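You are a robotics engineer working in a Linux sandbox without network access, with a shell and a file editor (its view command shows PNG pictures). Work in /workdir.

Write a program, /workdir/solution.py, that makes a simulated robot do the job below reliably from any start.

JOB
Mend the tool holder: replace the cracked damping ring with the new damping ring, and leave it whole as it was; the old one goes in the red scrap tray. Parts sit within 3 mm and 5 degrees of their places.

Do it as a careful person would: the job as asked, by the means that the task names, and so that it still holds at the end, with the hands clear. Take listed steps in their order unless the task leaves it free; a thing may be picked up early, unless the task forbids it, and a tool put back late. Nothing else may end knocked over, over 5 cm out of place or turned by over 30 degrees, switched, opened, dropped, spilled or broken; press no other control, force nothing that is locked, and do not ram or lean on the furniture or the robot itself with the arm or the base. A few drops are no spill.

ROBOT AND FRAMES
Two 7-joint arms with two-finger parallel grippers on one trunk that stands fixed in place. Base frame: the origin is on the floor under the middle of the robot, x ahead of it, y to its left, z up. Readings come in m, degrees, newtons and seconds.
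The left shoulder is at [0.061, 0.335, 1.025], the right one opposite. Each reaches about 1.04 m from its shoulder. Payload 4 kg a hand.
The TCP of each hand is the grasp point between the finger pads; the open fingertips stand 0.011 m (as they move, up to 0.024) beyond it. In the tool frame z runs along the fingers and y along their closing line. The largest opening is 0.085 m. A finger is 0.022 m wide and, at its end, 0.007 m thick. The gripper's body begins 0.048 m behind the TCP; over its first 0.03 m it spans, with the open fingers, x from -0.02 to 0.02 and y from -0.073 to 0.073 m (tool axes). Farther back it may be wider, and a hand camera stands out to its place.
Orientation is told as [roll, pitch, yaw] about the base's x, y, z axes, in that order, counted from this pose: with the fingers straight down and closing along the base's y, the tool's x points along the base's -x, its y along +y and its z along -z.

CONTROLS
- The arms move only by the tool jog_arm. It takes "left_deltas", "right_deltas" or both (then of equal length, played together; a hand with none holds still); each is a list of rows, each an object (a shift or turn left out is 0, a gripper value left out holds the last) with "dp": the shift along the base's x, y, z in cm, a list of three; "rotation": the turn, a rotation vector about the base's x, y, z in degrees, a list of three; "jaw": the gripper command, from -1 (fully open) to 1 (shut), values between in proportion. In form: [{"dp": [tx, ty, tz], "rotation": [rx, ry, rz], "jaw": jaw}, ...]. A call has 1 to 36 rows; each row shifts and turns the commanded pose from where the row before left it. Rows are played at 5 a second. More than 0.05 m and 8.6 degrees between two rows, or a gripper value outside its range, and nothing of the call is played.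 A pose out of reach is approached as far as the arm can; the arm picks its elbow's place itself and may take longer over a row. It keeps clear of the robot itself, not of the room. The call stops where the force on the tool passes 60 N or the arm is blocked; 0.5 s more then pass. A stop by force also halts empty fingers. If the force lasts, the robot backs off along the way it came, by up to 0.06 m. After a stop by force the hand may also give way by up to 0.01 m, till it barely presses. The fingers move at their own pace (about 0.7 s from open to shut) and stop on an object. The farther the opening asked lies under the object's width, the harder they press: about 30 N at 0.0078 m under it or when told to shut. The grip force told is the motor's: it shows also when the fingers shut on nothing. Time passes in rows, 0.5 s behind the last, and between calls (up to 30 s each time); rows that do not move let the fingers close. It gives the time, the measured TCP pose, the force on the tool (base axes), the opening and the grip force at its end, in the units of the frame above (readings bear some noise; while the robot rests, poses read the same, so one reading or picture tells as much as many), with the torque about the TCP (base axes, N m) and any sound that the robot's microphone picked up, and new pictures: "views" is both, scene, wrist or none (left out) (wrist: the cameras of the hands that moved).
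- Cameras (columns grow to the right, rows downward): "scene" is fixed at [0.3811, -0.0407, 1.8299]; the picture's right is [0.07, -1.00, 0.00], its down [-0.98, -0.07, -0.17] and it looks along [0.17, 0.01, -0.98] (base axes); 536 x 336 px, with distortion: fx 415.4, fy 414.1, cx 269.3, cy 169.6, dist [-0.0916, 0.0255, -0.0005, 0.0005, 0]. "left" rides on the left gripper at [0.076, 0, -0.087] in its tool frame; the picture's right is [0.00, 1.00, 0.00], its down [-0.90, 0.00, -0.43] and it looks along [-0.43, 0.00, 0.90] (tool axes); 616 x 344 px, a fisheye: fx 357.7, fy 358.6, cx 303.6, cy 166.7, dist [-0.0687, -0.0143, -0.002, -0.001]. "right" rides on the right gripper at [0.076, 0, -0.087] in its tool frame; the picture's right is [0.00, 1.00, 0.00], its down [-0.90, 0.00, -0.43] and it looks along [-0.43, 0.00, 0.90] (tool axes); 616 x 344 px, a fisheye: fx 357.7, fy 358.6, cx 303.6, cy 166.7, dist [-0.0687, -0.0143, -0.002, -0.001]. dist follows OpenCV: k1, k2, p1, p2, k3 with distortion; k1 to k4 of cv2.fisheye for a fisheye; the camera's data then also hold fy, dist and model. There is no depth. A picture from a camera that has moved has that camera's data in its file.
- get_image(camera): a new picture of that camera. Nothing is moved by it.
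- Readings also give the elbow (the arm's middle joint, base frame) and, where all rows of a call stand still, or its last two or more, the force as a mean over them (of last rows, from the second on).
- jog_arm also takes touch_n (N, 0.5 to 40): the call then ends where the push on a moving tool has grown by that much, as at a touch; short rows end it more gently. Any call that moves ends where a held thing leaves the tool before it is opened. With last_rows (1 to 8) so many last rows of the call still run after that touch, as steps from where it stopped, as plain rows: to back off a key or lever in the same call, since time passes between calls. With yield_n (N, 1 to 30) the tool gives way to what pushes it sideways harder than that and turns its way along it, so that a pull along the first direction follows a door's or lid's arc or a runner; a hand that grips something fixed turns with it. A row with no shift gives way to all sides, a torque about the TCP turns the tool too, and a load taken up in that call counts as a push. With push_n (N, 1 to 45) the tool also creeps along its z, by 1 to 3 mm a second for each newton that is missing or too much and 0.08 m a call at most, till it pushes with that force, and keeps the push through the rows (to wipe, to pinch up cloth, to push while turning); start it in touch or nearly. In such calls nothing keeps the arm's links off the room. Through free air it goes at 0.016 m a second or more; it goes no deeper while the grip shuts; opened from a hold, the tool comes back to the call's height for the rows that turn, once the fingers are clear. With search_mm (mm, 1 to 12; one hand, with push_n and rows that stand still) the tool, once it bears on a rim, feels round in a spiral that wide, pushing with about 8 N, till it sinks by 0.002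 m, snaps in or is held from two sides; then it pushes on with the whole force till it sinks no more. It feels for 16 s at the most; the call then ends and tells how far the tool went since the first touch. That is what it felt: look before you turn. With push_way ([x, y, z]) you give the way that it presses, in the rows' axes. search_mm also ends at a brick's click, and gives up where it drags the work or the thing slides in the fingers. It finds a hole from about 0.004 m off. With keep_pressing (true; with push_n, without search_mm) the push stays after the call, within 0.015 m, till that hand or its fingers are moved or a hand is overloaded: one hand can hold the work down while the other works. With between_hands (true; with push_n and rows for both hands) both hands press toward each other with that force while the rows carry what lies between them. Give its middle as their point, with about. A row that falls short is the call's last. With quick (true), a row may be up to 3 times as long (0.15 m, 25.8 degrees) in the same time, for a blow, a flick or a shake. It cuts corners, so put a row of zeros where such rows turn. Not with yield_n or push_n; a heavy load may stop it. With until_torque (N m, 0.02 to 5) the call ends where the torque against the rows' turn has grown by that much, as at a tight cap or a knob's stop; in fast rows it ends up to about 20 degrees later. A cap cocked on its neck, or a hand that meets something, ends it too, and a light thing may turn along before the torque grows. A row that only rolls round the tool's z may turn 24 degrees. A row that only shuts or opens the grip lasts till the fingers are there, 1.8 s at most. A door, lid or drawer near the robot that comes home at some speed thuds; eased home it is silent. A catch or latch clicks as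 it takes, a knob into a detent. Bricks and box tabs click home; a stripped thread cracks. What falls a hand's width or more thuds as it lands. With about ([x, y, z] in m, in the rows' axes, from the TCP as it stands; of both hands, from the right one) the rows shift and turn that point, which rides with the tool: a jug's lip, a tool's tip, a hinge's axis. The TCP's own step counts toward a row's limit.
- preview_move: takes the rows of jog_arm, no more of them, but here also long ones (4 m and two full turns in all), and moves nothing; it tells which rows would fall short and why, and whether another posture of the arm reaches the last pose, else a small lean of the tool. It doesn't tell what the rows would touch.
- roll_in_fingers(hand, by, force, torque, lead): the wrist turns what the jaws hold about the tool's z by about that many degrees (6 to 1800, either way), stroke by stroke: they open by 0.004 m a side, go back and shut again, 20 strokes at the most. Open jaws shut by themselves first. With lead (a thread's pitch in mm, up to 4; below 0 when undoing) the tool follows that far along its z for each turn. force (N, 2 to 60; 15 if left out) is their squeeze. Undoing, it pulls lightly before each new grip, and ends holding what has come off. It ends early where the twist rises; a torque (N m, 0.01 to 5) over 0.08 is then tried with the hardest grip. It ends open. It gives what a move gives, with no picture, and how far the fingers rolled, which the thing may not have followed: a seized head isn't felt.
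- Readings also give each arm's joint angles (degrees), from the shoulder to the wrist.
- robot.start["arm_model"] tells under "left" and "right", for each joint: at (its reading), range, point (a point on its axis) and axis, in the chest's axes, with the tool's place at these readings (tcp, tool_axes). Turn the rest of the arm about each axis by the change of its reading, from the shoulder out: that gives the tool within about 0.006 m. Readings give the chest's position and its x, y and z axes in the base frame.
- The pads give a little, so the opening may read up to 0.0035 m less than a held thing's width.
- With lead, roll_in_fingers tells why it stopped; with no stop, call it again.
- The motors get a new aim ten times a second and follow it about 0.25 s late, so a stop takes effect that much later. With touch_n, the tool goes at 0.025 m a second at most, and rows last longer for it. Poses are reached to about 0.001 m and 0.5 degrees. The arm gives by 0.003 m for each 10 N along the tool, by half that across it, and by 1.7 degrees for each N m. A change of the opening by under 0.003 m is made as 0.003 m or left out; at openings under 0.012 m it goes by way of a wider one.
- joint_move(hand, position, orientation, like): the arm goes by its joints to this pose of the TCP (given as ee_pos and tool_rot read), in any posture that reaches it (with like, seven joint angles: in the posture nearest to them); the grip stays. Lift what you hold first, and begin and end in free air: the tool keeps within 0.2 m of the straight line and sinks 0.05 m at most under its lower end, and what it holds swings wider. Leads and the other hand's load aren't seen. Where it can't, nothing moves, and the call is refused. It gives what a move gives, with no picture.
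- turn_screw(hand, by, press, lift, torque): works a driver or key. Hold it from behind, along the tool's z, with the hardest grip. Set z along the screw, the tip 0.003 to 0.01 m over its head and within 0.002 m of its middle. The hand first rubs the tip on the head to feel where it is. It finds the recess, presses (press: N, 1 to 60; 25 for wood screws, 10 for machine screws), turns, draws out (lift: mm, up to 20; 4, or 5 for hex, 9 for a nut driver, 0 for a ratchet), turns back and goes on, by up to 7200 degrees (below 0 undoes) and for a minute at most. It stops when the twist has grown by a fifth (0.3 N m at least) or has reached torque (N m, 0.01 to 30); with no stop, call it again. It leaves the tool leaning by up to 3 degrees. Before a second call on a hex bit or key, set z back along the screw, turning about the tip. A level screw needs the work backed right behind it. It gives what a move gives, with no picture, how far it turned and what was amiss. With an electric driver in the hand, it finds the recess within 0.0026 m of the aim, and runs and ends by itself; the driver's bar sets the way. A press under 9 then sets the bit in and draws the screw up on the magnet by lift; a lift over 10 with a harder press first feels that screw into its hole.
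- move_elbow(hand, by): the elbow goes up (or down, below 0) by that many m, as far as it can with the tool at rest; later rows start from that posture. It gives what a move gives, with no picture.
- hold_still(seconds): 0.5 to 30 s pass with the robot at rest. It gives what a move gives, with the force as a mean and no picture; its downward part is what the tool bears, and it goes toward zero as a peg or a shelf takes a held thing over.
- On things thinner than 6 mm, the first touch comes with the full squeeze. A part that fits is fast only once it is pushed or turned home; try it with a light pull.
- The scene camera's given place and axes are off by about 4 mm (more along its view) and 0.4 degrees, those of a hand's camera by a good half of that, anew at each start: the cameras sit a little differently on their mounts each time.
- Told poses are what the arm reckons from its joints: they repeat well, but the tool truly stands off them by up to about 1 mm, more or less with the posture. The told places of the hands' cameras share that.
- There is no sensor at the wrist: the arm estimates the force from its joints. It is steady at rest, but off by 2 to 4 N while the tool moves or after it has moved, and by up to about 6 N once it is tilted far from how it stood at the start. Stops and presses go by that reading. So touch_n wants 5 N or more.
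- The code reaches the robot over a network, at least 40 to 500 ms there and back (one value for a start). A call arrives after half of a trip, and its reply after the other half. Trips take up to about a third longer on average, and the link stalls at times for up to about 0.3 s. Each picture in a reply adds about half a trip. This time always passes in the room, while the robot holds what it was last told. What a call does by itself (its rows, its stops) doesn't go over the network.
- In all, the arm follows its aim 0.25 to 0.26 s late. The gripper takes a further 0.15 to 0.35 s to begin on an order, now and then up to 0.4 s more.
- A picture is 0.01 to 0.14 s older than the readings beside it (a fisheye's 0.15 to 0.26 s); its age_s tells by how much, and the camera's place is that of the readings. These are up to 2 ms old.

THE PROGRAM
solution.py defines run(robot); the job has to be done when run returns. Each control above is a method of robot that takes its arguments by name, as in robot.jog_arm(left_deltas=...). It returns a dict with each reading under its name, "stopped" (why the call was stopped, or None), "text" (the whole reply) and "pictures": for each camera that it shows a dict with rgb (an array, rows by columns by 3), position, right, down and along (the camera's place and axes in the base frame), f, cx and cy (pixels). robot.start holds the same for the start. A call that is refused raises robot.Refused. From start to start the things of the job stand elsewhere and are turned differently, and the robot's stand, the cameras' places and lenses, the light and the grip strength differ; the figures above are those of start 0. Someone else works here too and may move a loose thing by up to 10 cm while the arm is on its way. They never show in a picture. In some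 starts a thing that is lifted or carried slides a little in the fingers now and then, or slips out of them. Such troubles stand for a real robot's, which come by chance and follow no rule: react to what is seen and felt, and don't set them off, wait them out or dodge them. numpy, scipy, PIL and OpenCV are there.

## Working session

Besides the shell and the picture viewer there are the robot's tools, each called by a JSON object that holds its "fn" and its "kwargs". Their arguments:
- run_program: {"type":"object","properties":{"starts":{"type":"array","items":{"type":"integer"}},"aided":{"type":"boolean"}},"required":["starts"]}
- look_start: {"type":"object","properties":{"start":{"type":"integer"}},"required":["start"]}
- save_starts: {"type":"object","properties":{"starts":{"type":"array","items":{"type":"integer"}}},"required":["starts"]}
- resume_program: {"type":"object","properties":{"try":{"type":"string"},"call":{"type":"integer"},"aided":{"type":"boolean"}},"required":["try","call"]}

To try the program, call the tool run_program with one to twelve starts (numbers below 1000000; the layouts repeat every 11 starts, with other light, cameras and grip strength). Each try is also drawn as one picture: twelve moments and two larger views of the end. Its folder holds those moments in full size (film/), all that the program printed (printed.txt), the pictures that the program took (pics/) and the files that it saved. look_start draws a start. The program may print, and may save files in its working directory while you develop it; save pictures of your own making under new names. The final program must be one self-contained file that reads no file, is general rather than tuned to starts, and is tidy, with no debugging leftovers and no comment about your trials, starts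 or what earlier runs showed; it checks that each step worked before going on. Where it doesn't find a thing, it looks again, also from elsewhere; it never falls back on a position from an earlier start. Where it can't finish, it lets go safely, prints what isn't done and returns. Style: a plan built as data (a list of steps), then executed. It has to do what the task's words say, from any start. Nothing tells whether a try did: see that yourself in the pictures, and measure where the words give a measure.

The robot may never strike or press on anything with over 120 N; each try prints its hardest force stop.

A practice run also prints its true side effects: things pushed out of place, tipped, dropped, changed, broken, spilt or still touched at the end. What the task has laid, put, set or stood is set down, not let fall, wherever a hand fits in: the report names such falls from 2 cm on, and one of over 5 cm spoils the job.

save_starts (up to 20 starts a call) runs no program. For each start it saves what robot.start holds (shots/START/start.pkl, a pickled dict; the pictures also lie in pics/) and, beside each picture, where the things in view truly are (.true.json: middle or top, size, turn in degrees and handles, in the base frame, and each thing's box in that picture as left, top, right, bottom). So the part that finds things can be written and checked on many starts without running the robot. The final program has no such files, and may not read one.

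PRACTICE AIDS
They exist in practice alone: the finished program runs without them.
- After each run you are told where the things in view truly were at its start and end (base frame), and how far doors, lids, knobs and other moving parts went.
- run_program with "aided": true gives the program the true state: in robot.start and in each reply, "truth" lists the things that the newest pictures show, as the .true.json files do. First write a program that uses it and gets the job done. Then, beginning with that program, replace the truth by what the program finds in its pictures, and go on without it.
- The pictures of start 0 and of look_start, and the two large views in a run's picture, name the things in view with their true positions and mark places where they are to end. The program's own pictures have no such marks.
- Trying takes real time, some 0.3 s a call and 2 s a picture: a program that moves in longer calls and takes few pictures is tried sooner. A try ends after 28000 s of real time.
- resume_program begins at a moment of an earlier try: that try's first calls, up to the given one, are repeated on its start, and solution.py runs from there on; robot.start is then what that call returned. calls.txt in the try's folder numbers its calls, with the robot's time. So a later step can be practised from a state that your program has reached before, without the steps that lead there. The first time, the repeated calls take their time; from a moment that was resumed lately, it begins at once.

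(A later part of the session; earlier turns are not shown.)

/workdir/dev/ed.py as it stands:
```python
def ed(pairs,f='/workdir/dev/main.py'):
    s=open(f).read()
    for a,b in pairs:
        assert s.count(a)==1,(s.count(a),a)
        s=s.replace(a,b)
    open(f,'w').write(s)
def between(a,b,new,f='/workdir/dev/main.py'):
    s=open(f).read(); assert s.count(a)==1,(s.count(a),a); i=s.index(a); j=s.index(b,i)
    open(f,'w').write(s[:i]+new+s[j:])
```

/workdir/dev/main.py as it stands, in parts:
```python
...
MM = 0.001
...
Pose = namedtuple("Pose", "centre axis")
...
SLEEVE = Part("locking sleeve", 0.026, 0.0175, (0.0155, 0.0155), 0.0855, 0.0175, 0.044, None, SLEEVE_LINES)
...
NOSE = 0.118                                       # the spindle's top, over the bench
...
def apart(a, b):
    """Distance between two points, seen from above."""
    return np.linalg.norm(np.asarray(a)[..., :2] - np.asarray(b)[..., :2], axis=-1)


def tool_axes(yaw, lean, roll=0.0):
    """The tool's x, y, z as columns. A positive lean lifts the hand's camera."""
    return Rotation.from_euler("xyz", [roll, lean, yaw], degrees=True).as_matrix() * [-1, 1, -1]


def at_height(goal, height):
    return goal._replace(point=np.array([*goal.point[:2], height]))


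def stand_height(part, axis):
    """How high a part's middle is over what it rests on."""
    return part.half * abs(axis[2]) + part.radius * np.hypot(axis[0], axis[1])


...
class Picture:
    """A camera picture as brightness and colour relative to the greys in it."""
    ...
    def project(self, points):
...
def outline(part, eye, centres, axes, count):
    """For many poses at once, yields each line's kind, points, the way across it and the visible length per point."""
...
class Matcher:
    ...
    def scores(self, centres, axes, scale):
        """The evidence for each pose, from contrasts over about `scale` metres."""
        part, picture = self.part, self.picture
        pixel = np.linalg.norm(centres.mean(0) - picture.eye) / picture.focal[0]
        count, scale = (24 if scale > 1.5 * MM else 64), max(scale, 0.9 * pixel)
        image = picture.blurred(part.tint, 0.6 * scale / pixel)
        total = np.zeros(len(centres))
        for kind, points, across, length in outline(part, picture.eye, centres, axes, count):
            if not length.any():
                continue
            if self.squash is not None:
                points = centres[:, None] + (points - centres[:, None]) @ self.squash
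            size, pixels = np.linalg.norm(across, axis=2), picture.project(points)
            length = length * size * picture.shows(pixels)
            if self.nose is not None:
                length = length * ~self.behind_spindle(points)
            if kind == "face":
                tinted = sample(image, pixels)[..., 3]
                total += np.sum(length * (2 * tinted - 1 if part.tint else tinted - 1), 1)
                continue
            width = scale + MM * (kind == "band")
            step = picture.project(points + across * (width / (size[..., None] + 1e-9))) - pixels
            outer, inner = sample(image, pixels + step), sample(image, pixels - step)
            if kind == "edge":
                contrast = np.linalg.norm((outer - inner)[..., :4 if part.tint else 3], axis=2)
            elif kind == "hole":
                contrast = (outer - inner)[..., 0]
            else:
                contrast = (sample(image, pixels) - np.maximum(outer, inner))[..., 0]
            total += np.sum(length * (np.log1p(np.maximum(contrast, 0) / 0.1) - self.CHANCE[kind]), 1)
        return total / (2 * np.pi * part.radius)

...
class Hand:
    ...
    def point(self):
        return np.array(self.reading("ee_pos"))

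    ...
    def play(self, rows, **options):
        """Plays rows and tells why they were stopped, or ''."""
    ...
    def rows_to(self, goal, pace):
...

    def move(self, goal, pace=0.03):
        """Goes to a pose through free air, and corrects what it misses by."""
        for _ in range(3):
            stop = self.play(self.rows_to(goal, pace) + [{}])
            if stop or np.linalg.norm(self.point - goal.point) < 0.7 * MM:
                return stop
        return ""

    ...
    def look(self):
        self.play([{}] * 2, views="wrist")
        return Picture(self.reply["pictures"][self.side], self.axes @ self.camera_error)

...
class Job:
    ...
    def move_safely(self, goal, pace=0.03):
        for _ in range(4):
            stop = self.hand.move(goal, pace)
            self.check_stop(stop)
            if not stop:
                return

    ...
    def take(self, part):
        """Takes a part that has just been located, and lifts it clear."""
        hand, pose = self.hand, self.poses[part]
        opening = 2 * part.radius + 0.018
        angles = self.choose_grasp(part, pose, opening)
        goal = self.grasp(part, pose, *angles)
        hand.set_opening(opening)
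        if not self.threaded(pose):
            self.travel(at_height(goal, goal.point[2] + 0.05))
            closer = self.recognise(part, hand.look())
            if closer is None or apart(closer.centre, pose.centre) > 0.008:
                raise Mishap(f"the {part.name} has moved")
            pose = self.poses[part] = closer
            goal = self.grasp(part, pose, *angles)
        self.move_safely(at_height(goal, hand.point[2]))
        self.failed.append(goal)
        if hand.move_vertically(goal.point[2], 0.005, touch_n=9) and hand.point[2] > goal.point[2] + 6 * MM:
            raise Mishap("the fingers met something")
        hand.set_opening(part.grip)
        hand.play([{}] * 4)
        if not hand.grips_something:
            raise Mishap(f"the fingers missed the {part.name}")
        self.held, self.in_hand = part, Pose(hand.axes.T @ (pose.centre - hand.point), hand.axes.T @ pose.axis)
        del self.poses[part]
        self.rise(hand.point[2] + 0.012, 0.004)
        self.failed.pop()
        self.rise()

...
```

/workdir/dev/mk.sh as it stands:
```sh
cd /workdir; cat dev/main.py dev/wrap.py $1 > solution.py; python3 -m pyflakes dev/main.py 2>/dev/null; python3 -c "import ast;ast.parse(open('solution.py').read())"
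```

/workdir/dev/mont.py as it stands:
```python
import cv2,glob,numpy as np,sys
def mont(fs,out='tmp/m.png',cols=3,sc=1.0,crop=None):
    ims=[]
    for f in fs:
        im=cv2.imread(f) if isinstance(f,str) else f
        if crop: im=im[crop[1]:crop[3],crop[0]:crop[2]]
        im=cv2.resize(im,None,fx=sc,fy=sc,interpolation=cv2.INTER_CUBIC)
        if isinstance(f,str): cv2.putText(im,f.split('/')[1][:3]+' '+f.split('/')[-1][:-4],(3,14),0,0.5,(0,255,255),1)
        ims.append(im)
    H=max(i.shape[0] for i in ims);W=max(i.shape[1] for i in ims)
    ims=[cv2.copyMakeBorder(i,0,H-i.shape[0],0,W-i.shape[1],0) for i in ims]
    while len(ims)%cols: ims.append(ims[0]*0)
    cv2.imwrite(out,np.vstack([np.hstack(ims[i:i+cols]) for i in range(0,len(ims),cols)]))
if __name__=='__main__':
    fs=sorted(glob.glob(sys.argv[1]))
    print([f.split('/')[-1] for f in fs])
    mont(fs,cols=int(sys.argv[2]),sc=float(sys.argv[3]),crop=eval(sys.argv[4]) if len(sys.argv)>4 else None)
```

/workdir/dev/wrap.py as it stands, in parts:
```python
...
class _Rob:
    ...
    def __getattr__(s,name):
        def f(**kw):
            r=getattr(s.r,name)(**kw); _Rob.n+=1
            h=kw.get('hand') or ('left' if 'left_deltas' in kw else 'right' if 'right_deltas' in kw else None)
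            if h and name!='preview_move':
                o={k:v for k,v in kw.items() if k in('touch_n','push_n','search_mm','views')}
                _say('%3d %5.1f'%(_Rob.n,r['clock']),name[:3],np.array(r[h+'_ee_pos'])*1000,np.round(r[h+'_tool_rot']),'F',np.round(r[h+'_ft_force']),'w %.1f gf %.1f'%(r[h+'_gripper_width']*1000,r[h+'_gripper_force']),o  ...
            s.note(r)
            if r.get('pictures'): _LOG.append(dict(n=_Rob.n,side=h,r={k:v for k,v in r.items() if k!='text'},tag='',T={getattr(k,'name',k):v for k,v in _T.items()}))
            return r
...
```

```bash
cd /workdir && sed -n 520,710p dev/main.py
```

```text
        for height in np.linspace(0, NOSE, 5):
            mat |= apart(GRID, self.spindle + height * lean) < 0.04
        if NEW_RING in self.poses:
            mat |= apart(GRID, self.poses[NEW_RING].centre) < 0.042
        mat = cv2.morphologyEx(mat.astype(np.uint8), cv2.MORPH_CLOSE, disc(2 * MM))
        labels = cv2.connectedComponents(mat, connectivity=4)[1]
        self.clutter = labels != labels[cell(self.spindle)]

    def guesses(self, part, around, reach, lying):
        """Poses to search: on the spindle, and on the bench either upright or lying any way."""
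        tilts = [(0, 1)] + [(25, 6), (90, 12 if part.tint is None else 6)] * lying
        tilts += [(155, 6), (180, 1)] * (lying and part.tint is None)
        axes = [Rotation.from_euler("yz", [angle, (180 if count == 6 and angle == 90 else 360) * i / count], degrees=True).apply(UP)
                for angle, count in tilts for i in range(count)]
        steps = np.arange(-reach, reach, 4 * MM)
        spots = np.array(list(product(steps, steps))) + around[:2]
        spots = spots[(apart(spots, around) < reach) & (apart(spots, self.spindle) > 0.04)]
        hung = np.array([self.on_spindle(height) for height in np.arange(part.seat, NOSE + 0.025, 3 * MM)])
        centres = [np.vstack([np.c_[spots, self.floor(spots) + stand_height(part, axis)], hung]) for axis in axes]
        return np.vstack(centres), np.repeat(axes, len(centres[0]), axis=0)

    def tidy(self, matcher, pose):
        """Sharpens a match by what the part must be resting on."""
        part = matcher.part
        if part.tint and pose.axis[2] < 0:
            pose = Pose(pose.centre, -pose.axis)
        if self.threaded(pose):
            if apart(pose.centre, self.spindle) < 5 * MM and (tilt(pose.axis) < 5 or pose.centre[2] < self.bench + 0.092):
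                return matcher.refine(Pose(np.array([*self.spindle, pose.centre[2]]), UP), UP * 3 * MM, 0)[1]
            return pose
        rest = self.floor(pose.centre) + part.half
        if abs(pose.axis[2]) > np.cos(np.radians(7)) and pose.centre[2] < rest + 6 * MM:
            level = Pose(np.array([*pose.centre[:2], rest]), UP * np.sign(pose.axis[2]))
            return matcher.refine(level, (1 - UP) * 2.5 * MM, 0)[1]
        return pose

    def recognise(self, part, picture, around=None):
        """A part's pose in a picture: where it was last seen, else round a point; or None."""
        matcher = Matcher(part, picture, self.on_spindle(NOSE))
        score, pose = matcher.refine(self.poses[part], 3 * MM, 3) if part in self.poses else (-np.inf, None)
        if around is not None and score < 1.3 * self.SURE[part]:
            score, pose = max((score, pose), matcher.search(*self.guesses(part, around, 0.11, True)),
                              key=lambda match: match[0])
        return self.tidy(matcher, pose) if score > self.SURE[part] else None

    def changes(self, part):
        """Where the bench differs from its first picture, the likeliest place for that part first."""
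        self.withdraw()
        self.hand.stand_aside()
        before, now = (picture.flat(picture.blurred(None, 1.2)[..., :3], self.bench + 0.01)
                       for picture in (self.first_scene, self.scene()))
        others = [pose.centre for other, pose in self.poses.items() if other is not part] + [self.spindle]
        spots = [patch.centre for patch in find_patches(np.linalg.norm(now - before, axis=2) > 0.2, 8 * MM)
                 if 0.012 < patch.sides[1] < 0.12 and apart(patch.centre, self.spindle) < 0.55
                 and min(apart(patch.centre, other) for other in others) > 0.025]
        last = self.poses[part].centre if part in self.poses else self.spindle
        return sorted(spots, key=lambda spot: apart(spot, last))[:5]

    def places_to_look(self, part):
        """Yields (point, yaw of the hand): its last place, changes on the bench, all round the holder."""
        if part in self.poses:
            yield self.poses[part].centre, self.work_yaw
        for spot in self.changes(part):
            yield spot, bearing(self.spindle - spot)
        for twist in (0, 120, -120):
            yield self.spindle, self.work_yaw + twist
        yield self.tray.centre, self.work_yaw
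        for angle in np.arange(6) * np.pi / 3:
            yield self.spindle + 0.16 * np.array([np.cos(angle), np.sin(angle)]), self.work_yaw

    def locate(self, part):
        for point, yaw in self.places_to_look(part):
            try:
                picture = self.view(point, yaw)
            except Mishap:
                continue
            pose = self.recognise(part, picture, point)
            if pose:
                self.poses[part] = pose
                return pose
        raise Unfinished(f"the {part.name} is nowhere to be seen")

    def locate_tray(self):
        """Looks at the tray from in front of it, where nothing in the hand hides it."""
        for twist in (0, 60, -60):
            yaw = self.work_yaw + twist
            if self.note_tray(self.view(self.tray.centre - 0.035 * tool_axes(yaw, 0)[:2, 0], yaw)):
                return
        self.withdraw()
        self.move_safely(Reach(self.on_spindle(0.2) + [-0.2, 0.3 * self.hand.sign, 0], self.work_yaw, 0))
        if not self.note_tray(self.scene()):
            raise Mishap("the tray is out of sight")

    # -- ways and grasps

    def clear_height(self):
        """The TCP's height at which fingers and load pass over the holder."""
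        below = FINGER_TIP
        if self.held:
            centre, axis = (self.hand.axes @ vector for vector in self.in_hand)
            below = max(below, stand_height(self.held, axis) - centre[2])
        tops = [pose.centre[2] + stand_height(part, pose.axis) for part, pose in self.poses.items()]
        return max([self.bench + NOSE, *tops]) + 0.01 + below

    def choose(self, options, opening, without=None):
        """Of (cost, Reach) pairs, the cheapest that the arm reaches and that keeps clear of other things."""
        heights, points = self.heights(without), hand_points(opening)
        near, wide = cv2.dilate(heights, disc(2 * MM)), cv2.dilate(heights, disc(12 * MM))
        lowest, best = np.inf, None
        for cost, goal in sorted(options, key=lambda option: option[0]):
            above = at_height(goal, max(goal.point[2], self.clear_height()))
            if cost >= lowest or not (self.hand.reaches(goal) and self.hand.reaches(above)):
                continue
            cloud = goal.point + points @ tool_axes(goal.yaw, goal.lean).T
            hits, grazes = (np.sum(cloud[:, 2] < tops[cell(cloud)]) for tops in (near, wide))
            cost += 150 * np.sqrt(hits) + 15 * np.sqrt(grazes)
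            cost += sum(120 for other in self.failed if apart(other.point, goal.point) < 0.015
                        and abs(wrap(other.yaw - goal.yaw)) < 25 and abs(other.lean - goal.lean) < 12)
            if cost < lowest:
                lowest, best = cost, goal
        if best is None:
            raise Mishap("no pose is within reach")
        return best

    def check_stop(self, stop):
        """Raises if a move was stopped for anything but the load sliding in the fingers."""
        if self.held and (stop or not self.hand.grips_something):
            self.hand.play([{}] * 4)
            if not self.hand.grips_something:
                part, self.held = self.held, None
                fell = self.hand.point + self.hand.axes @ self.in_hand.centre
                under = self.bench + NOSE if apart(fell, self.spindle) < 0.03 else self.floor(fell)
                self.poses[part] = Pose(np.array([*fell[:2], under + part.half]), UP)
                raise Mishap(f"the {part.name} slipped out")
        if stop and "left the tool" not in stop:
            raise Mishap("the hand met something")

    def move_safely(self, goal, pace=0.03):
        for _ in range(4):
            stop = self.hand.move(goal, pace)
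            self.check_stop(stop)
            if not stop:
                return

    def rise(self, height=None, pace=0.015):
        for _ in range(4):
            goal = self.clear_height() if height is None else height
            if self.hand.point[2] < goal - 2 * MM:
                self.check_stop(self.hand.move_vertically(goal, pace))

    def travel(self, goal):
        """Goes up, across and down to a pose."""
        self.rise()
        height = max(self.clear_height(), goal.point[2])
        self.move_safely(at_height(goal, height))
        if goal.point[2] < height:
            self.move_safely(goal, 0.02)

    def withdraw(self):
        """Goes up and a little toward the shoulder."""
        self.rise()
        point = self.hand.point + 0.08 * unit((self.hand.shoulder - self.hand.point) * (1 - UP))
        point[2] = max(point[2], self.bench + 0.22)
        self.move_safely(self.choose([(lean, Reach(point, self.hand.easy_yaw(point), lean)) for lean in range(0, 61, 10)], 0.085))

    def view(self, point, yaw, height=None):
        """A picture from straight above a point."""
        self.rise()
        if not self.held and self.hand.reading("gripper_width") < 0.06:
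            self.hand.set_opening(0.075)
        point = np.array([*point[:2], height or self.clear_height()])
        self.travel(self.choose([(abs(turn) + 3 * lean, Reach(point, yaw + turn, lean))
                                 for turn, lean in product(range(-180, 180, 15), range(0, 51, 10))], 0.075))
        return self.hand.look()

    def grasp(self, part, pose, yaw, lean, flat_lean):
        """The Reach that takes a part; `flat_lean` is the hand's lean while the part lies flat on the mat."""
        axes = tool_axes(yaw, lean)
        if abs(lean) < 5 and tilt(pose.axis) < 8:
            point = pose.centre + part.depth * UP
        else:
            point = pose.centre - axes @ [5 * MM * np.clip(flat_lean / 25, -1, 1), 0, 0.016]
        lowest = self.floor(pose.centre) + 0.5 * MM - 0.0225 * axes[2, 2] + 0.011 * abs(axes[2, 0])
        return Reach(np.array([*point[:2], max(point[2], lowest)]), yaw, lean)

    def choose_grasp(self, part, pose, opening):
        """Yaw, lean and flat lean of a grasp from which the part can be stood up, or else be laid on its side."""
        if self.threaded(pose) and tilt(pose.axis) < 8:
            return self.work_yaw, 0, 0
        yaws = [self.work_yaw + turn for turn in range(-180, 180, 15)]
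        yaws += [bearing(pose.axis), bearing(pose.axis) + 180]
```

```bash
cd /workdir && sh dev/mk.sh
```

```text
(no output)
```

{"fn": "run_program", "kwargs": {"starts": [1], "aided": true}}

```text
start 1: the program ran to its end; ended at 284 s after 158 calls; force stops 0; side effects: none; picture: runs/019_start1/film.png
truly, at the start (base frame, m): new damping ring middle [0.607, 0.001, 0.857], turned -71.0 degrees; locking sleeve middle [0.52, -0.01, 0.936], turned -90.0 degrees; dust cap middle [0.52, -0.01, 0.964], turned -90.0 degrees; cracked damping ring middle [0.52, -0.01, 0.912], turned -90.0 degrees; scrap tray top [0.46, 0.125, 0.854], turned -90.0 degrees; red scrap tray middle [0.46, 0.125, 0.861], turned -90.0 degrees; face gear middle [0.555, -0.26, 0.857], turned -90.0 degrees; scorched armature middle [0.47, -0.45, 0.871], turned -90.0 degrees
truly, at the end (base frame, m): new damping ring middle [0.607, 0.001, 0.857], turned -71.0 degrees; locking sleeve middle [0.52, -0.01, 0.936], turned -90.0 degrees; dust cap middle [0.575, -0.125, 0.86], turned -90.0 degrees; cracked damping ring middle [0.52, -0.01, 0.912], turned -90.0 degrees; scrap tray top [0.46, 0.125, 0.854], turned -90.0 degrees; red scrap tray middle [0.46, 0.125, 0.861], turned -90.0 degrees; face gear middle [0.555, -0.26, 0.857], turned -90.0 degrees; ball bearing started in its seat middle [0.675, -0.3, 0.872], slid to 0.0 (shut 0.0, open 0.006); press ram middle [0.84, -0.22, 1.042], slid to 0.0 (shut 0.0, open 0.032); motor end shield middle [0.675, -0.3, 0.86], turned -90.0 degrees
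truly, parts that move: ball bearing started in its seat slides from 0 (shut) to 6 (open) mm: 0 at the start, 0 to 0 on the way, 0 at the end; press ram slides from 0 (shut) to 32 (open) mm: 0 at the start, 0 to 0 on the way, 0 at the end; press lever turns from 0 (shut) to 140 (open) degrees: -0 at the start, -0 to -0 on the way, -0 at the end; fuse test key slides from 0 (shut) to 2 (open) mm: -0 at the start, -0 to -0 on the way, -0 at the end; armature tester switch turns from -9 (shut) to 9 (open) degrees: -9 at the start, -9 to -9 on the way, -9 at the end
116s   the locking sleeve has moved; trying again
164s   the locking sleeve has moved; trying again
179s   the locking sleeve has moved; trying again
194s   the locking sleeve has moved; trying again
210s   the locking sleeve has moved; trying again
224s   the locking sleeve has moved; trying again
237s   the locking sleeve has moved; trying again
249s   the locking sleeve has moved; trying again
262s   the locking sleeve has moved; trying again
279s   the locking sleeve has moved; trying again
279s Stopped: the locking sleeve isn't in its place after 10 tries. Not done: take off the locking sleeve; put the cracked ring in the scrap tray; fit the new ring; fit the locking sleeve; fit the dust cap; press the dust cap home; see that the cracked ring is still in the tray.
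```

```bash
cd /workdir && head -120 runs/019_start1/log.txt | cut -c1-200
```

```text
  1   7.7 joi [ 300.1  550.3 1220.1] [   0.   -0. -138.] F [ 0. -2.  0.] w 85.3 gf 0.1    
  2  15.8 joi [ 300.7 -550.  1220. ] [ -0.   0. 138.] F [ 1. -1.  0.] w 85.3 gf 0.0    
    SURVEY 0.8531871635114382 [517.5  -6.3] right ['new ring']
  5  22.1 jog [ 515.8   -6.  1054.1] [   0.   -0. -144.] F [-0. -2.  0.] w 85.3 gf 0.0    
  6  23.2 jog [ 518.3   -6.3 1053.8] [  -0.    0. -144.] F [-0. -1.  0.] w 85.3 gf 0.0    
  7  24.3 jog [ 517.4   -6.1 1052.8] [  -0.    0. -144.] F [ 0. -1. -0.] w 85.3 gf 0.1    
  8  25.3 jog [ 517.4   -6.1 1052.7] [  -0.    0. -144.] F [ 0. -1. -0.] w 85.3 gf 0.1 {'views': 'wrist'}   
  9  30.2 jog [ 518.2  -11.2 1007.5] [  0.   0. -54.] F [0. 0. 1.] w 85.3 gf 0.1    
 10  31.3 jog [ 518.2  -11.1 1007.7] [  0.   0. -54.] F [0. 0. 1.] w 85.3 gf 0.0 {'views': 'wrist'}   
 11  37.4 jog [ 519.   -11.1 1006.6] [ -0.  -0. 126.] F [-0. -1. -0.] w 85.3 gf 0.1    
 12  38.5 jog [ 517.6  -11.1 1007.1] [  0.   0. 126.] F [ 0. -1.  1.] w 85.3 gf 0.1    
 13  39.6 jog [ 518.8  -11.4 1007. ] [ -0.  -0. 126.] F [ 0. -1.  1.] w 85.3 gf 0.1    
 14  40.6 jog [ 518.8  -11.4 1007.1] [ -0.  -0. 126.] F [ 0. -1.  1.] w 85.3 gf 0.1 {'views': 'wrist'}   
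 15  44.8 jog [ 519.3  -11.5 1007.1] [   0.   -0. -144.] F [-0. -1. -1.] w 85.3 gf 0.1    
 16  45.9 jog [ 518.1  -11.1 1007.3] [   0.   -0. -144.] F [-0. -1. -1.] w 85.3 gf 0.0    
 17  46.9 jog [ 518.2  -11.1 1007.2] [   0.   -0. -144.] F [-0. -1. -1.] w 85.3 gf 0.0 {'views': 'wrist'}   
 18  48.8 jog [ 521.3   -7.4 1010.3] [   0.   -0. -144.] F [-1. -1.  1.] w 85.3 gf 0.1    
 19  50.4 jog [ 521.3   -7.6 1010.6] [   0.   -0. -144.] F [-1. -1.  1.] w 20.3 gf 0.1    
 20  52.5 jog [521.3  -7.5 998. ] [   0.   -0. -144.] F [-0. -2.  2.] w 20.0 gf 0.0 {'touch_n': 6} the force on the tool changed by as much  
 21  55.2 jog [521.1  -7.1 998. ] [   0.    0. -144.] F [-3. -4. 19.] w 20.9 gf 1.1 {'push_n': 20}   
 22  58.0 jog [521.1  -7.1 998. ] [   0.    0. -144.] F [-3. -4. 19.] w 20.9 gf 1.1 {'push_n': 20}   
 23  59.0 jog [ 520.8   -7.4 1000.5] [   0.    0. -144.] F [ 0. -1.  1.] w 20.3 gf 0.0    
    MEASURE [2.21, 2.21, 1.58, 1.74, 1.32, 1.82, 1.82, 2.18, 2.18, 2.01, 2.01] 0.8505 [519.8  -9.9] [ 2.5 -0.6 -2.1]
== park dust cap
 24  59.9 jog [ 520.8   -7.6 1008.6] [   0.    0. -144.] F [-1. -0.  0.] w 20.3 gf 0.0    
 25  62.1 jog [ 520.9   -7.7 1008.3] [   0.    0. -144.] F [-1. -0.  0.] w 75.1 gf 0.0    
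 26  63.3 jog [ 520.1   -9.9 1008.2] [   0.    0. -144.] F [-1.  0.  0.] w 75.1 gf 0.0    
 27  64.4 jog [ 520.1   -9.8 1008.2] [   0.    0. -144.] F [-0.  0.  0.] w 75.1 gf 0.0 {'views': 'wrist'}   
    REC dust cap [1.98, 1.95] [519.8  -9.9 964.3] tilt 0 dir 0 ERR [-0.2  0.1  0.3] ttilt 0
== take dust cap
 28  66.4 jog [ 520.1   -9.7 1008.4] [   0.   -0. -144.] F [-1. -0.  1.] w 60.3 gf 0.0    
 29  67.5 jog [ 520.1   -9.8 1008.6] [  -0.    0. -144.] F [-0.  0.  0.] w 60.3 gf 0.0    
 30  69.4 jog [520.   -9.9 979.2] [  -0.    0. -144.] F [-0. -1. -0.] w 60.3 gf 0.0 {'touch_n': 9}   
 31  70.8 jog [520.   -9.8 979.7] [  -0.    0. -144.] F [ 0. -1. -0.] w 41.5 gf 14.0    
 32  72.3 jog [520.   -9.8 979.7] [  -0.    0. -144.] F [-0. -0. -0.] w 41.5 gf 13.7    
 33  73.8 jog [519.8  -9.7 992. ] [  -0.    0. -144.] F [-0. -1. -1.] w 41.5 gf 13.8   pop 
        T dust cap [0.52, -0.01, 0.976] yaw -90.0 tilt 0
 34  74.7 jog [ 519.4  -10.1 1003.2] [  -0.    0. -144.] F [-0. -0. -1.] w 41.5 gf 13.7    
        T dust cap [0.52, -0.01, 0.988] yaw -90.0 tilt 0
 35  75.7 jog [ 519.6  -10.  1003.8] [  -0.    0. -144.] F [-0. -0. -1.] w 41.5 gf 13.8 {'views': 'wrist'}   
    HELD dust cap [1.62, 1.62] [-0.5  0.  16. ] lean 0 [519.2 -10.2 987.8] tilt 2 dir -115 ERR [-0.8 -0.2 -0.2] ttilt 0
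 36  78.9 jog [ 576.  -125.1 1005.7] [   0.    0. -144.] F [ 0. -2. -0.] w 41.5 gf 13.6    
        T dust cap [0.576, -0.126, 0.99] yaw -90.0 tilt 1
 37  80.0 jog [ 575.2 -123.7 1004.6] [  -0.    0. -144.] F [ 0. -2.  0.] w 41.5 gf 13.5    
        T dust cap [0.575, -0.124, 0.989] yaw -90.0 tilt 0
 38  81.1 jog [ 575.8 -125.1 1004.4] [  -0.    0. -144.] F [ 1. -2.  0.] w 41.5 gf 13.5    
 39  82.2 jog [ 575.8 -125.  1005.4] [  -0.    0. -144.] F [ 1. -2. -0.] w 41.5 gf 13.5 {'views': 'wrist'}   
    HELD dust cap [1.33, 1.33] [-0.6  0.  16.2] lean 0 [ 575.3 -125.2  989.2] tilt 2 dir -109 ERR [-0.7 -0.2 -0.8] ttilt 0
 40  84.1 jog [ 574.9 -124.6 1005.1] [   0.    0. -144.] F [ 0. -2. -1.] w 41.5 gf 13.9    
 41  86.1 jog [ 575.5 -124.5  895.7] [   0.    0. -144.] F [ 0. -1. -1.] w 41.5 gf 13.6    
        T dust cap [0.575, -0.125, 0.88] yaw -90.0 tilt 0
 42  87.8 jog [ 575.2 -125.   877.4] [   0.    0. -144.] F [ 0. -0. -0.] w 41.5 gf 13.9 {'touch_n': 6}   
        T dust cap [0.575, -0.125, 0.862] yaw -90.0 tilt 0
 43  89.1 jog [ 575.2 -125.   877.6] [   0.    0. -144.] F [ 0. -0. -0.] w 58.0 gf 0.1    
        T dust cap [0.575, -0.125, 0.86] yaw -90.0 tilt 0
 44  91.5 jog [ 575.6 -124.2 1002.3] [   0.    0. -144.] F [ 0. -1.  0.] w 58.0 gf 0.0    
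 45  92.8 jog [ 575.6 -124.4 1001.5] [   0.    0. -144.] F [ 0. -1.  0.] w 75.1 gf 0.1    
 46  94.0 jog [ 574.9 -125.9 1002.6] [   0.    0. -144.] F [ 0. -0.  0.] w 75.1 gf 0.0    
 47  95.1 jog [ 574.1 -125.4 1001.5] [   0.    0. -144.] F [ 1. -0.  0.] w 75.1 gf 0.1    
 48  96.1 jog [ 575.1 -124.6 1001.4] [   0.    0. -144.] F [ 0. -1.  1.] w 75.1 gf 0.0    
 49  97.2 jog [ 575.1 -124.6 1001.5] [   0.    0. -144.] F [ 0. -1.  1.] w 75.1 gf 0.0 {'views': 'wrist'}   
    REC dust cap [2.32, 2.27] [ 574.9 -124.4  860.5] tilt 0 dir 0 ERR [-0.1  0.6  0.5] ttilt 0
== park locking sleeve
 50  99.9 jog [ 519.3   -9.9 1002.8] [   0.    0. -144.] F [ 0. -1. -0.] w 75.1 gf 0.1    
 51 101.0 jog [ 520.4  -10.7 1001.7] [   0.    0. -144.] F [ 0.  0. -0.] w 75.1 gf 0.1    
 52 102.0 jog [ 519.7   -9.4 1001.7] [   0.    0. -144.] F [ 1. -0. -0.] w 75.1 gf 0.0    
 53 103.1 jog [ 519.7   -9.5 1001.7] [   0.    0. -144.] F [ 1. -0. -1.] w 75.1 gf 0.1 {'views': 'wrist'}   
    REC locking sleeve [0.73, 0.65, 0.05, 0.87, -0.05, 0.13] [607.8   0.  843. ] tilt 170 dir -77 ERR [ 87.8  10.  -93. ] ttilt 0
== take locking sleeve
 54 110.1 jog [ 519.7   -9.4 1001.7] [   0.    0. -144.] F [ 1. -0. -0.] w 69.9 gf 0.0    
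 55 112.8 jog [ 609.5   -1.4 1001.9] [ -0.  -5. 156.] F [0. 0. 0.] w 69.9 gf 0.0    
 56 114.6 jog [609.6  -1.1 924.3] [ -0.  -5. 156.] F [ 1. -1. -0.] w 69.9 gf 0.0    
 57 115.7 jog [609.7  -1.1 924.3] [ -0.  -5. 156.] F [ 1. -1. -0.] w 69.9 gf 0.2 {'views': 'wrist'}   
    REC locking sleeve [0.1] None
!!   the locking sleeve has moved; trying again
 58 118.2 jog [ 610.    -1.3 1001.1] [ -0.  -5. 156.] F [ 0. -1.  0.] w 69.9 gf 0.1    
 59 121.0 jog [ 608.1   -0.1 1003. ] [   0.    0. -144.] F [ 1. -0. -0.] w 69.9 gf 0.0    
 60 122.1 jog [ 607.8   -0.  1001.8] [   0.   -0. -144.] F [ 1. -1. -0.] w 69.9 gf 0.0    
 61 123.2 jog [ 607.8   -0.  1001.9] [   0.   -0. -144.] F [ 1. -1. -0.] w 69.9 gf 0.0 {'views': 'wrist'}   
    REC locking sleeve [0.26, 0.14, 0.01, -0.01, 0.19, 0.17] None
 62 130.4 jog [ 539.6  -42.  1069.7] [   0.    0. -148.] F [ 0. -1. -0.] w 69.9 gf 0.0    
 63 131.5 jog [ 539.6  -42.1 1070.8] [   0.    0. -148.] F [ 0. -1. -0.] w 69.9 gf 0.0    
 64 135.2 joi [ 299.7 -550.6 1220.2] [ -0.   0. 138.] F [ 1. -1.  1.] w 69.9 gf 0.2    
    CHANGES [[523.8 -40. ]]
 66 140.6 jog [ 523.7  -39.9 1001.6] [ 0. -0. 97.] F [ 0. -1. -0.] w 69.9 gf 0.0    
 67 141.7 jog [ 523.7  -40.2 1002.1] [ 0. -0. 97.] F [ 0. -1. -1.] w 69.9 gf 0.1 {'views': 'wrist'}   
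    REC locking sleeve [0.25, 0.12, 0.42, 0.49, -0.4, -0.43] None
 68 150.8 jog [ 519.2   -9.9 1002.2] [   0.    0. -144.] F [ 0. -1. -1.] w 69.9 gf 0.0    
 69 151.9 jog [ 519.1  -10.  1002.3] [   0.    0. -144.] F [ 0. -1. -1.] w 69.9 gf 0.0 {'views': 'wrist'}   
    REC locking sleeve [0.92, 0.25, -0.04, -0.04, 0.29, 0.2] [607.7  -0.7 843.2] tilt 171 dir -76 ERR [ 87.7   9.3 -92.8] ttilt 0
== take locking sleeve
 70 157.9 jog [ 519.1  -10.  1002.3] [   0.    0. -144.] F [ 0. -1. -1.] w 69.9 gf 0.2    
 71 160.6 jog [ 609.8   -1.9 1001.9] [ -0.  -5. 156.] F [-0. -0.  0.] w 69.9 gf 0.0    
 72 162.2 jog [610.5  -2.1 924. ] [ -0.  -5. 155.] F [ 0.  0. -0.] w 69.9 gf 0.2    
 73 163.3 jog [609.4  -1.4 924.8] [  0.  -5. 156.] F [-0. -1.  0.] w 69.9 gf 0.1    
 74 164.4 jog [609.5  -1.2 924.7] [  0.  -5. 156.] F [-0. -0.  0.] w 69.9 gf 0.0 {'views': 'wrist'}   
    REC locking sleeve [0.12] None
!!   the locking sleeve has moved; trying again
 75 166.8 jog [ 609.7   -0.7 1002.3] [  0.  -5. 156.] F [ 0. -1.  0.] w 69.9 gf 0.1    
 76 169.6 jog [ 608.9   -1.3 1002.6] [   0.   -0. -144.] F [ 1. -1. -1.] w 69.9 gf 0.1    
 77 170.7 jog [ 607.2   -0.7 1002. ] [   0.   -0. -144.] F [ 1. -1. -0.] w 69.9 gf 0.0    
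 78 171.8 jog [ 607.2   -0.7 1001.8] [   0.   -0. -144.] F [ 1. -1. -0.] w 69.9 gf 0.0 {'views': 'wrist'}   
    REC locking sleeve [1.08] [597.9  -4.1 828.4] tilt 164 dir -140 ERR [  77.9    5.9 -107.6] ttilt 0
== take locking sleeve
 79 173.2 jog [ 607.2   -0.7 1001.8] [   0.   -0. -144.] F [ 1. -1. -0.] w 69.9 gf 0.0    
 80 174.5 jog [ 597.6   -3.8 1001.8] [  -0.    0. -159.] F [ 2. -1.  0.] w 69.9 gf 0.0    
 81 176.1 jog [598.2  -4.9 923.1] [   0.    0. -160.] F [-0. -1.  0.] w 69.9 gf 0.2    
 82 177.2 jog [597.7  -3.4 923.6] [   0.    0. -159.] F [ 0. -2.  0.] w 69.9 gf 0.1    
 83 178.3 jog [598.   -4.8 923.6] [  -0.    0. -159.] F [ 0. -1.  0.] w 69.9 gf 0.0    
 84 179.4 jog [598.   -4.7 923.7] [  -0.    0. -159.] F [ 0. -1.  0.] w 69.9 gf 0.2 {'views': 'wrist'}   
    REC locking sleeve [0.44] None
!!   the locking sleeve has moved; trying again
 85 181.7 jog [ 597.3   -4.3 1002.7] [  -0.    0. -160.] F [ 0. -0. -0.] w 69.9 gf 0.1    
 86 183.1 jog [ 598.8   -4.3 1001.1] [  -0.    0. -144.] F [ 0. -0.  0.] w 69.9 gf 0.1    
 87 184.2 jog [ 597.4   -3.9 1002.8] [  -0.    0. -144.] F [ 0. -0.  0.] w 69.9 gf 0.0    
 88 185.2 jog [ 598.4   -3.7 1001.6] [   0.   -0. -144.] F [ 0. -0.  0.] w 69.9 gf 0.2    
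 89 186.3 jog [ 598.2   -3.8 1001.6] [   0.   -0. -144.] F [ 0. -0.  0.] w 69.9 gf 0.1 {'views': 'wrist'}   
    REC locking sleeve [1.21] [601.5  -2.  835.8] tilt 167 dir -138 ERR [  81.5    8.  -100.2] ttilt 0
== take locking sleeve
 90 187.9 jog [ 598.3   -3.8 1001.6] [   0.   -0. -144.] F [ 0. -0.  0.] w 69.9 gf 0.0    
```

```bash
cd /workdir && cat > dev/show.py <<'E'
import sys,pickle,glob,numpy as np,cv2
sys.path.insert(0,'/workdir/dev')
import main as M
from mont import mont
PARTS={p.name:p for p in (M.CAP,M.SLEEVE,M.OLD_RING,M.NEW_RING)}
def load(run):
    return pickle.load(open(glob.glob('/workdir/runs/%s*/log2.pkl'%run)[0],'rb'))
def shot(e): return e['r']['pictures'][e['side'] or 'scene']
def axes(e): return M.tool_axes(*e['r'][e['side']+'_tool_rot'][::-1])
def picture(e):
    sh=axes(e)@e['state']['cam'] if e['side'] and 'state' in e else 0.0
    return M.Picture(shot(e),sh)
def draw(im,pic,part,pose,sc,col=(0,255,0),off=(0,0)):
    for kind,pts,_,ln in M.outline(part,pic.eye,pose.centre[None],pose.axis[None],64):
        if kind=='face': continue
        px=pic.project(pts)[0]
        for p,l in zip(px,np.broadcast_to(ln,pts.shape[:2])[0]):
            if l>0: cv2.circle(im,(int((p[0]+.5-off[0])*sc),int((p[1]+.5-off[1])*sc)),1,col,-1)
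def crop(e,pic,c,r=80,sc=3,gain=1.0):
    p=pic.project(np.array(c)[None])[0].astype(int); rgb=shot(e)['rgb'][...,::-1]
    big=cv2.copyMakeBorder(rgb,400,400,400,400,0); p=np.clip(p,-200,[800,540])
    im=cv2.resize(big[p[1]-r+400:p[1]+r+400,p[0]-r+400:p[0]+r+400],None,fx=sc,fy=sc,interpolation=cv2.INTER_CUBIC)
    im=np.clip(255*(im/255.)**(1/gain),0,255).astype(np.uint8)
    return im,(p[0]-r,p[1]-r)
def tpose(t):
    return M.Pose(np.array(t['centre']),M.UP)
if __name__=='__main__':
    L=load(sys.argv[1]); ns=[int(a) for a in sys.argv[2].split(',')]
    ims=[shot(e)['rgb'][...,::-1].copy() for n in ns for e in L if e['n']==n]
    for im,n in zip(ims,ns): cv2.putText(im,str(n),(3,14),0,0.5,(0,255,255),1)
    mont(ims,cols=int(sys.argv[3]) if len(sys.argv)>3 else 2,sc=float(sys.argv[4]) if len(sys.argv)>4 else 1)
E
cat > tmp/a.py <<'E'
import sys; sys.path.insert(0,'dev')
from show import *
L=load('019')
e=[e for e in L if e['n']==53][0]; pic=picture(e); st=e['state']
c=np.array([*st['spindle'],st['bench']+M.SLEEVE.seat])
a,off=crop(e,pic,c,90,4); b=a.copy(); draw(b,pic,M.SLEEVE,M.Pose(c,M.UP),4,off=off)
mont([a,b,shot(e)['rgb'][...,::-1].copy()],cols=2)
E
python3 tmp/a.py
```

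```text
(no output)
```

View /workdir/tmp/m.png

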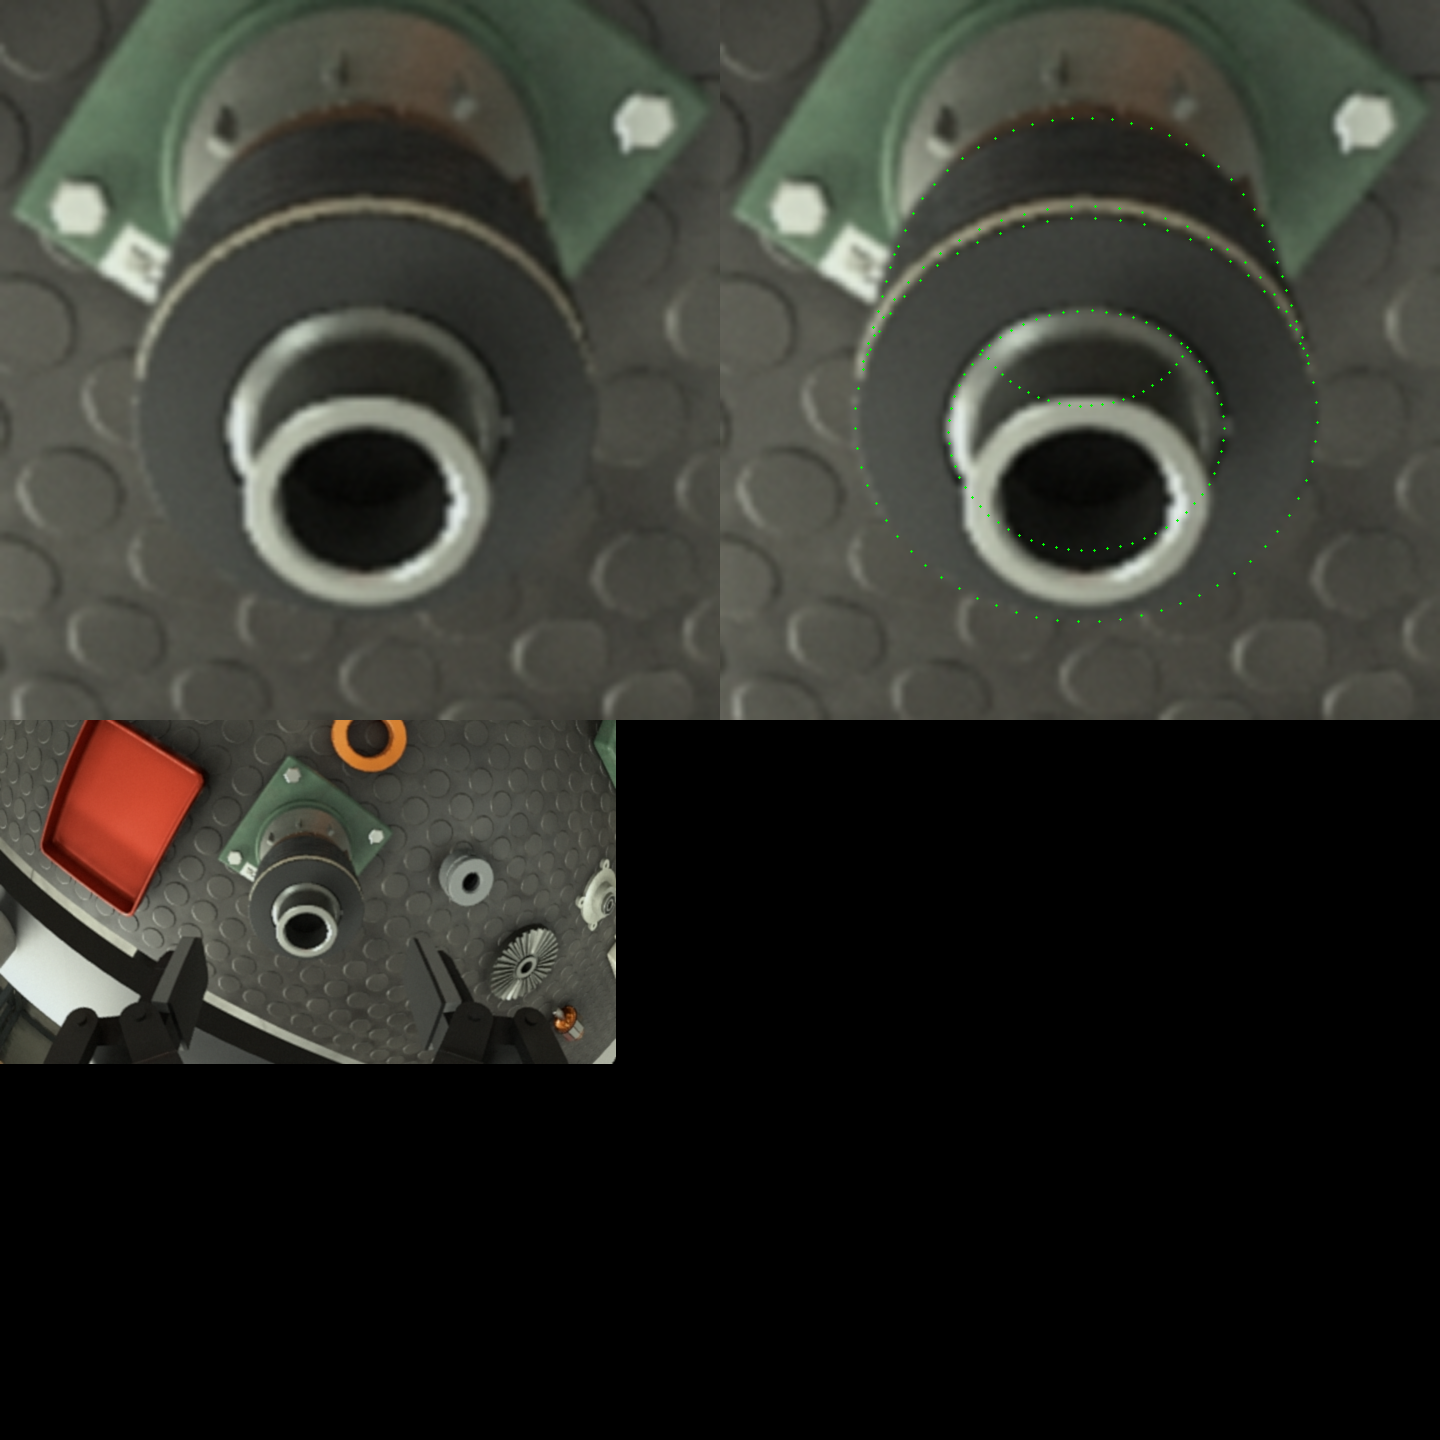

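```bash
cd /workdir && cat > tmp/e.py <<'E'
import sys; sys.path.insert(0,'dev')
from ed import *
ed([
("""        total = np.zeros(len(centres))
        for kind""","""        total, threaded = np.zeros(len(centres)), False
        if self.nose is not None:
            threaded = apart(centres, self.nose)[:, None] < 0.01
            sunk = self.nose[2] - NOSE + stand_height(part, axes.T) - centres[:, 2]
            total -= 20 * np.maximum(sunk - 2 * MM, 0)
        for kind"""),
("(2 * tinted - 1 if part.tint else tinted - 1)","(2 * tinted - (1 if part.tint else 2))"),
("""                contrast = (outer - inner)[..., 0]
""","""                contrast = (outer - inner)[..., 0]
                contrast = np.where(threaded, abs(contrast), contrast)
"""),
('''    def move(self, goal, pace=0.03):
        """Goes to a pose through free air, and corrects what it misses by."""
        for _ in range(3):
            stop = self.play(self.rows_to(goal, pace) + [{}])
            if stop or np.linalg.norm(self.point - goal.point) < 0.7 * MM:
''','''    def move(self, goal, pace=0.03):
        """Goes to a pose through free air and corrects what it misses by; the slower, the more exactly."""
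        for _ in range(3):
            stop = self.play(self.rows_to(goal, pace) + [{}])
            if stop or np.linalg.norm(self.point - goal.point) < 0.12 * pace:
'''),
("""        self.move_safely(at_height(goal, hand.point[2]))
        self.failed.append(goal)""","""        self.move_safely(at_height(goal, hand.point[2]), 0.01)
        self.failed.append(goal)"""),
])
E
python3 tmp/e.py; sh dev/mk.sh
```

```text
(no output)
```

{"fn": "run_program", "kwargs": {"starts": [1], "aided": true}}

```text
start 1: the program ran to its end; ended at 353 s after 183 calls; force stops 0; side effects: none; picture: runs/020_start1/film.png
truly, at the start (base frame, m): new damping ring middle [0.607, 0.001, 0.857], turned -71.0 degrees; locking sleeve middle [0.52, -0.01, 0.936], turned -90.0 degrees; dust cap middle [0.52, -0.01, 0.964], turned -90.0 degrees; cracked damping ring middle [0.52, -0.01, 0.912], turned -90.0 degrees; scrap tray top [0.46, 0.125, 0.854], turned -90.0 degrees; red scrap tray middle [0.46, 0.125, 0.861], turned -90.0 degrees; face gear middle [0.555, -0.26, 0.857], turned -90.0 degrees; scorched armature middle [0.47, -0.45, 0.871], turned -90.0 degrees
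truly, at the end (base frame, m): new damping ring middle [0.52, -0.01, 0.912], turned -57.0 degrees; locking sleeve middle [0.521, -0.01, 0.936], turned -89.0 degrees; dust cap middle [0.52, -0.01, 0.964], turned -90.0 degrees; cracked damping ring middle [0.458, 0.123, 0.861], turned -68.0 degrees; scrap tray top [0.46, 0.125, 0.854], turned -90.0 degrees; red scrap tray middle [0.46, 0.125, 0.861], turned -90.0 degrees; face gear middle [0.555, -0.26, 0.857], turned -90.0 degrees
truly, parts that move: ball bearing started in its seat slides from 0 (shut) to 6 (open) mm: 0 at the start, 0 to 0 on the way, 0 at the end; press ram slides from 0 (shut) to 32 (open) mm: 0 at the start, 0 to 0 on the way, 0 at the end; press lever turns from 0 (shut) to 140 (open) degrees: -0 at the start, -0 to -0 on the way, -0 at the end; fuse test key slides from 0 (shut) to 2 (open) mm: -0 at the start, -0 to -0 on the way, -0 at the end; armature tester switch turns from -9 (shut) to 9 (open) degrees: -9 at the start, -9 to -9 on the way, -9 at the end
187s   the new ring slipped out; trying again
351s The holder is mended and the cracked ring is in the scrap tray.
```

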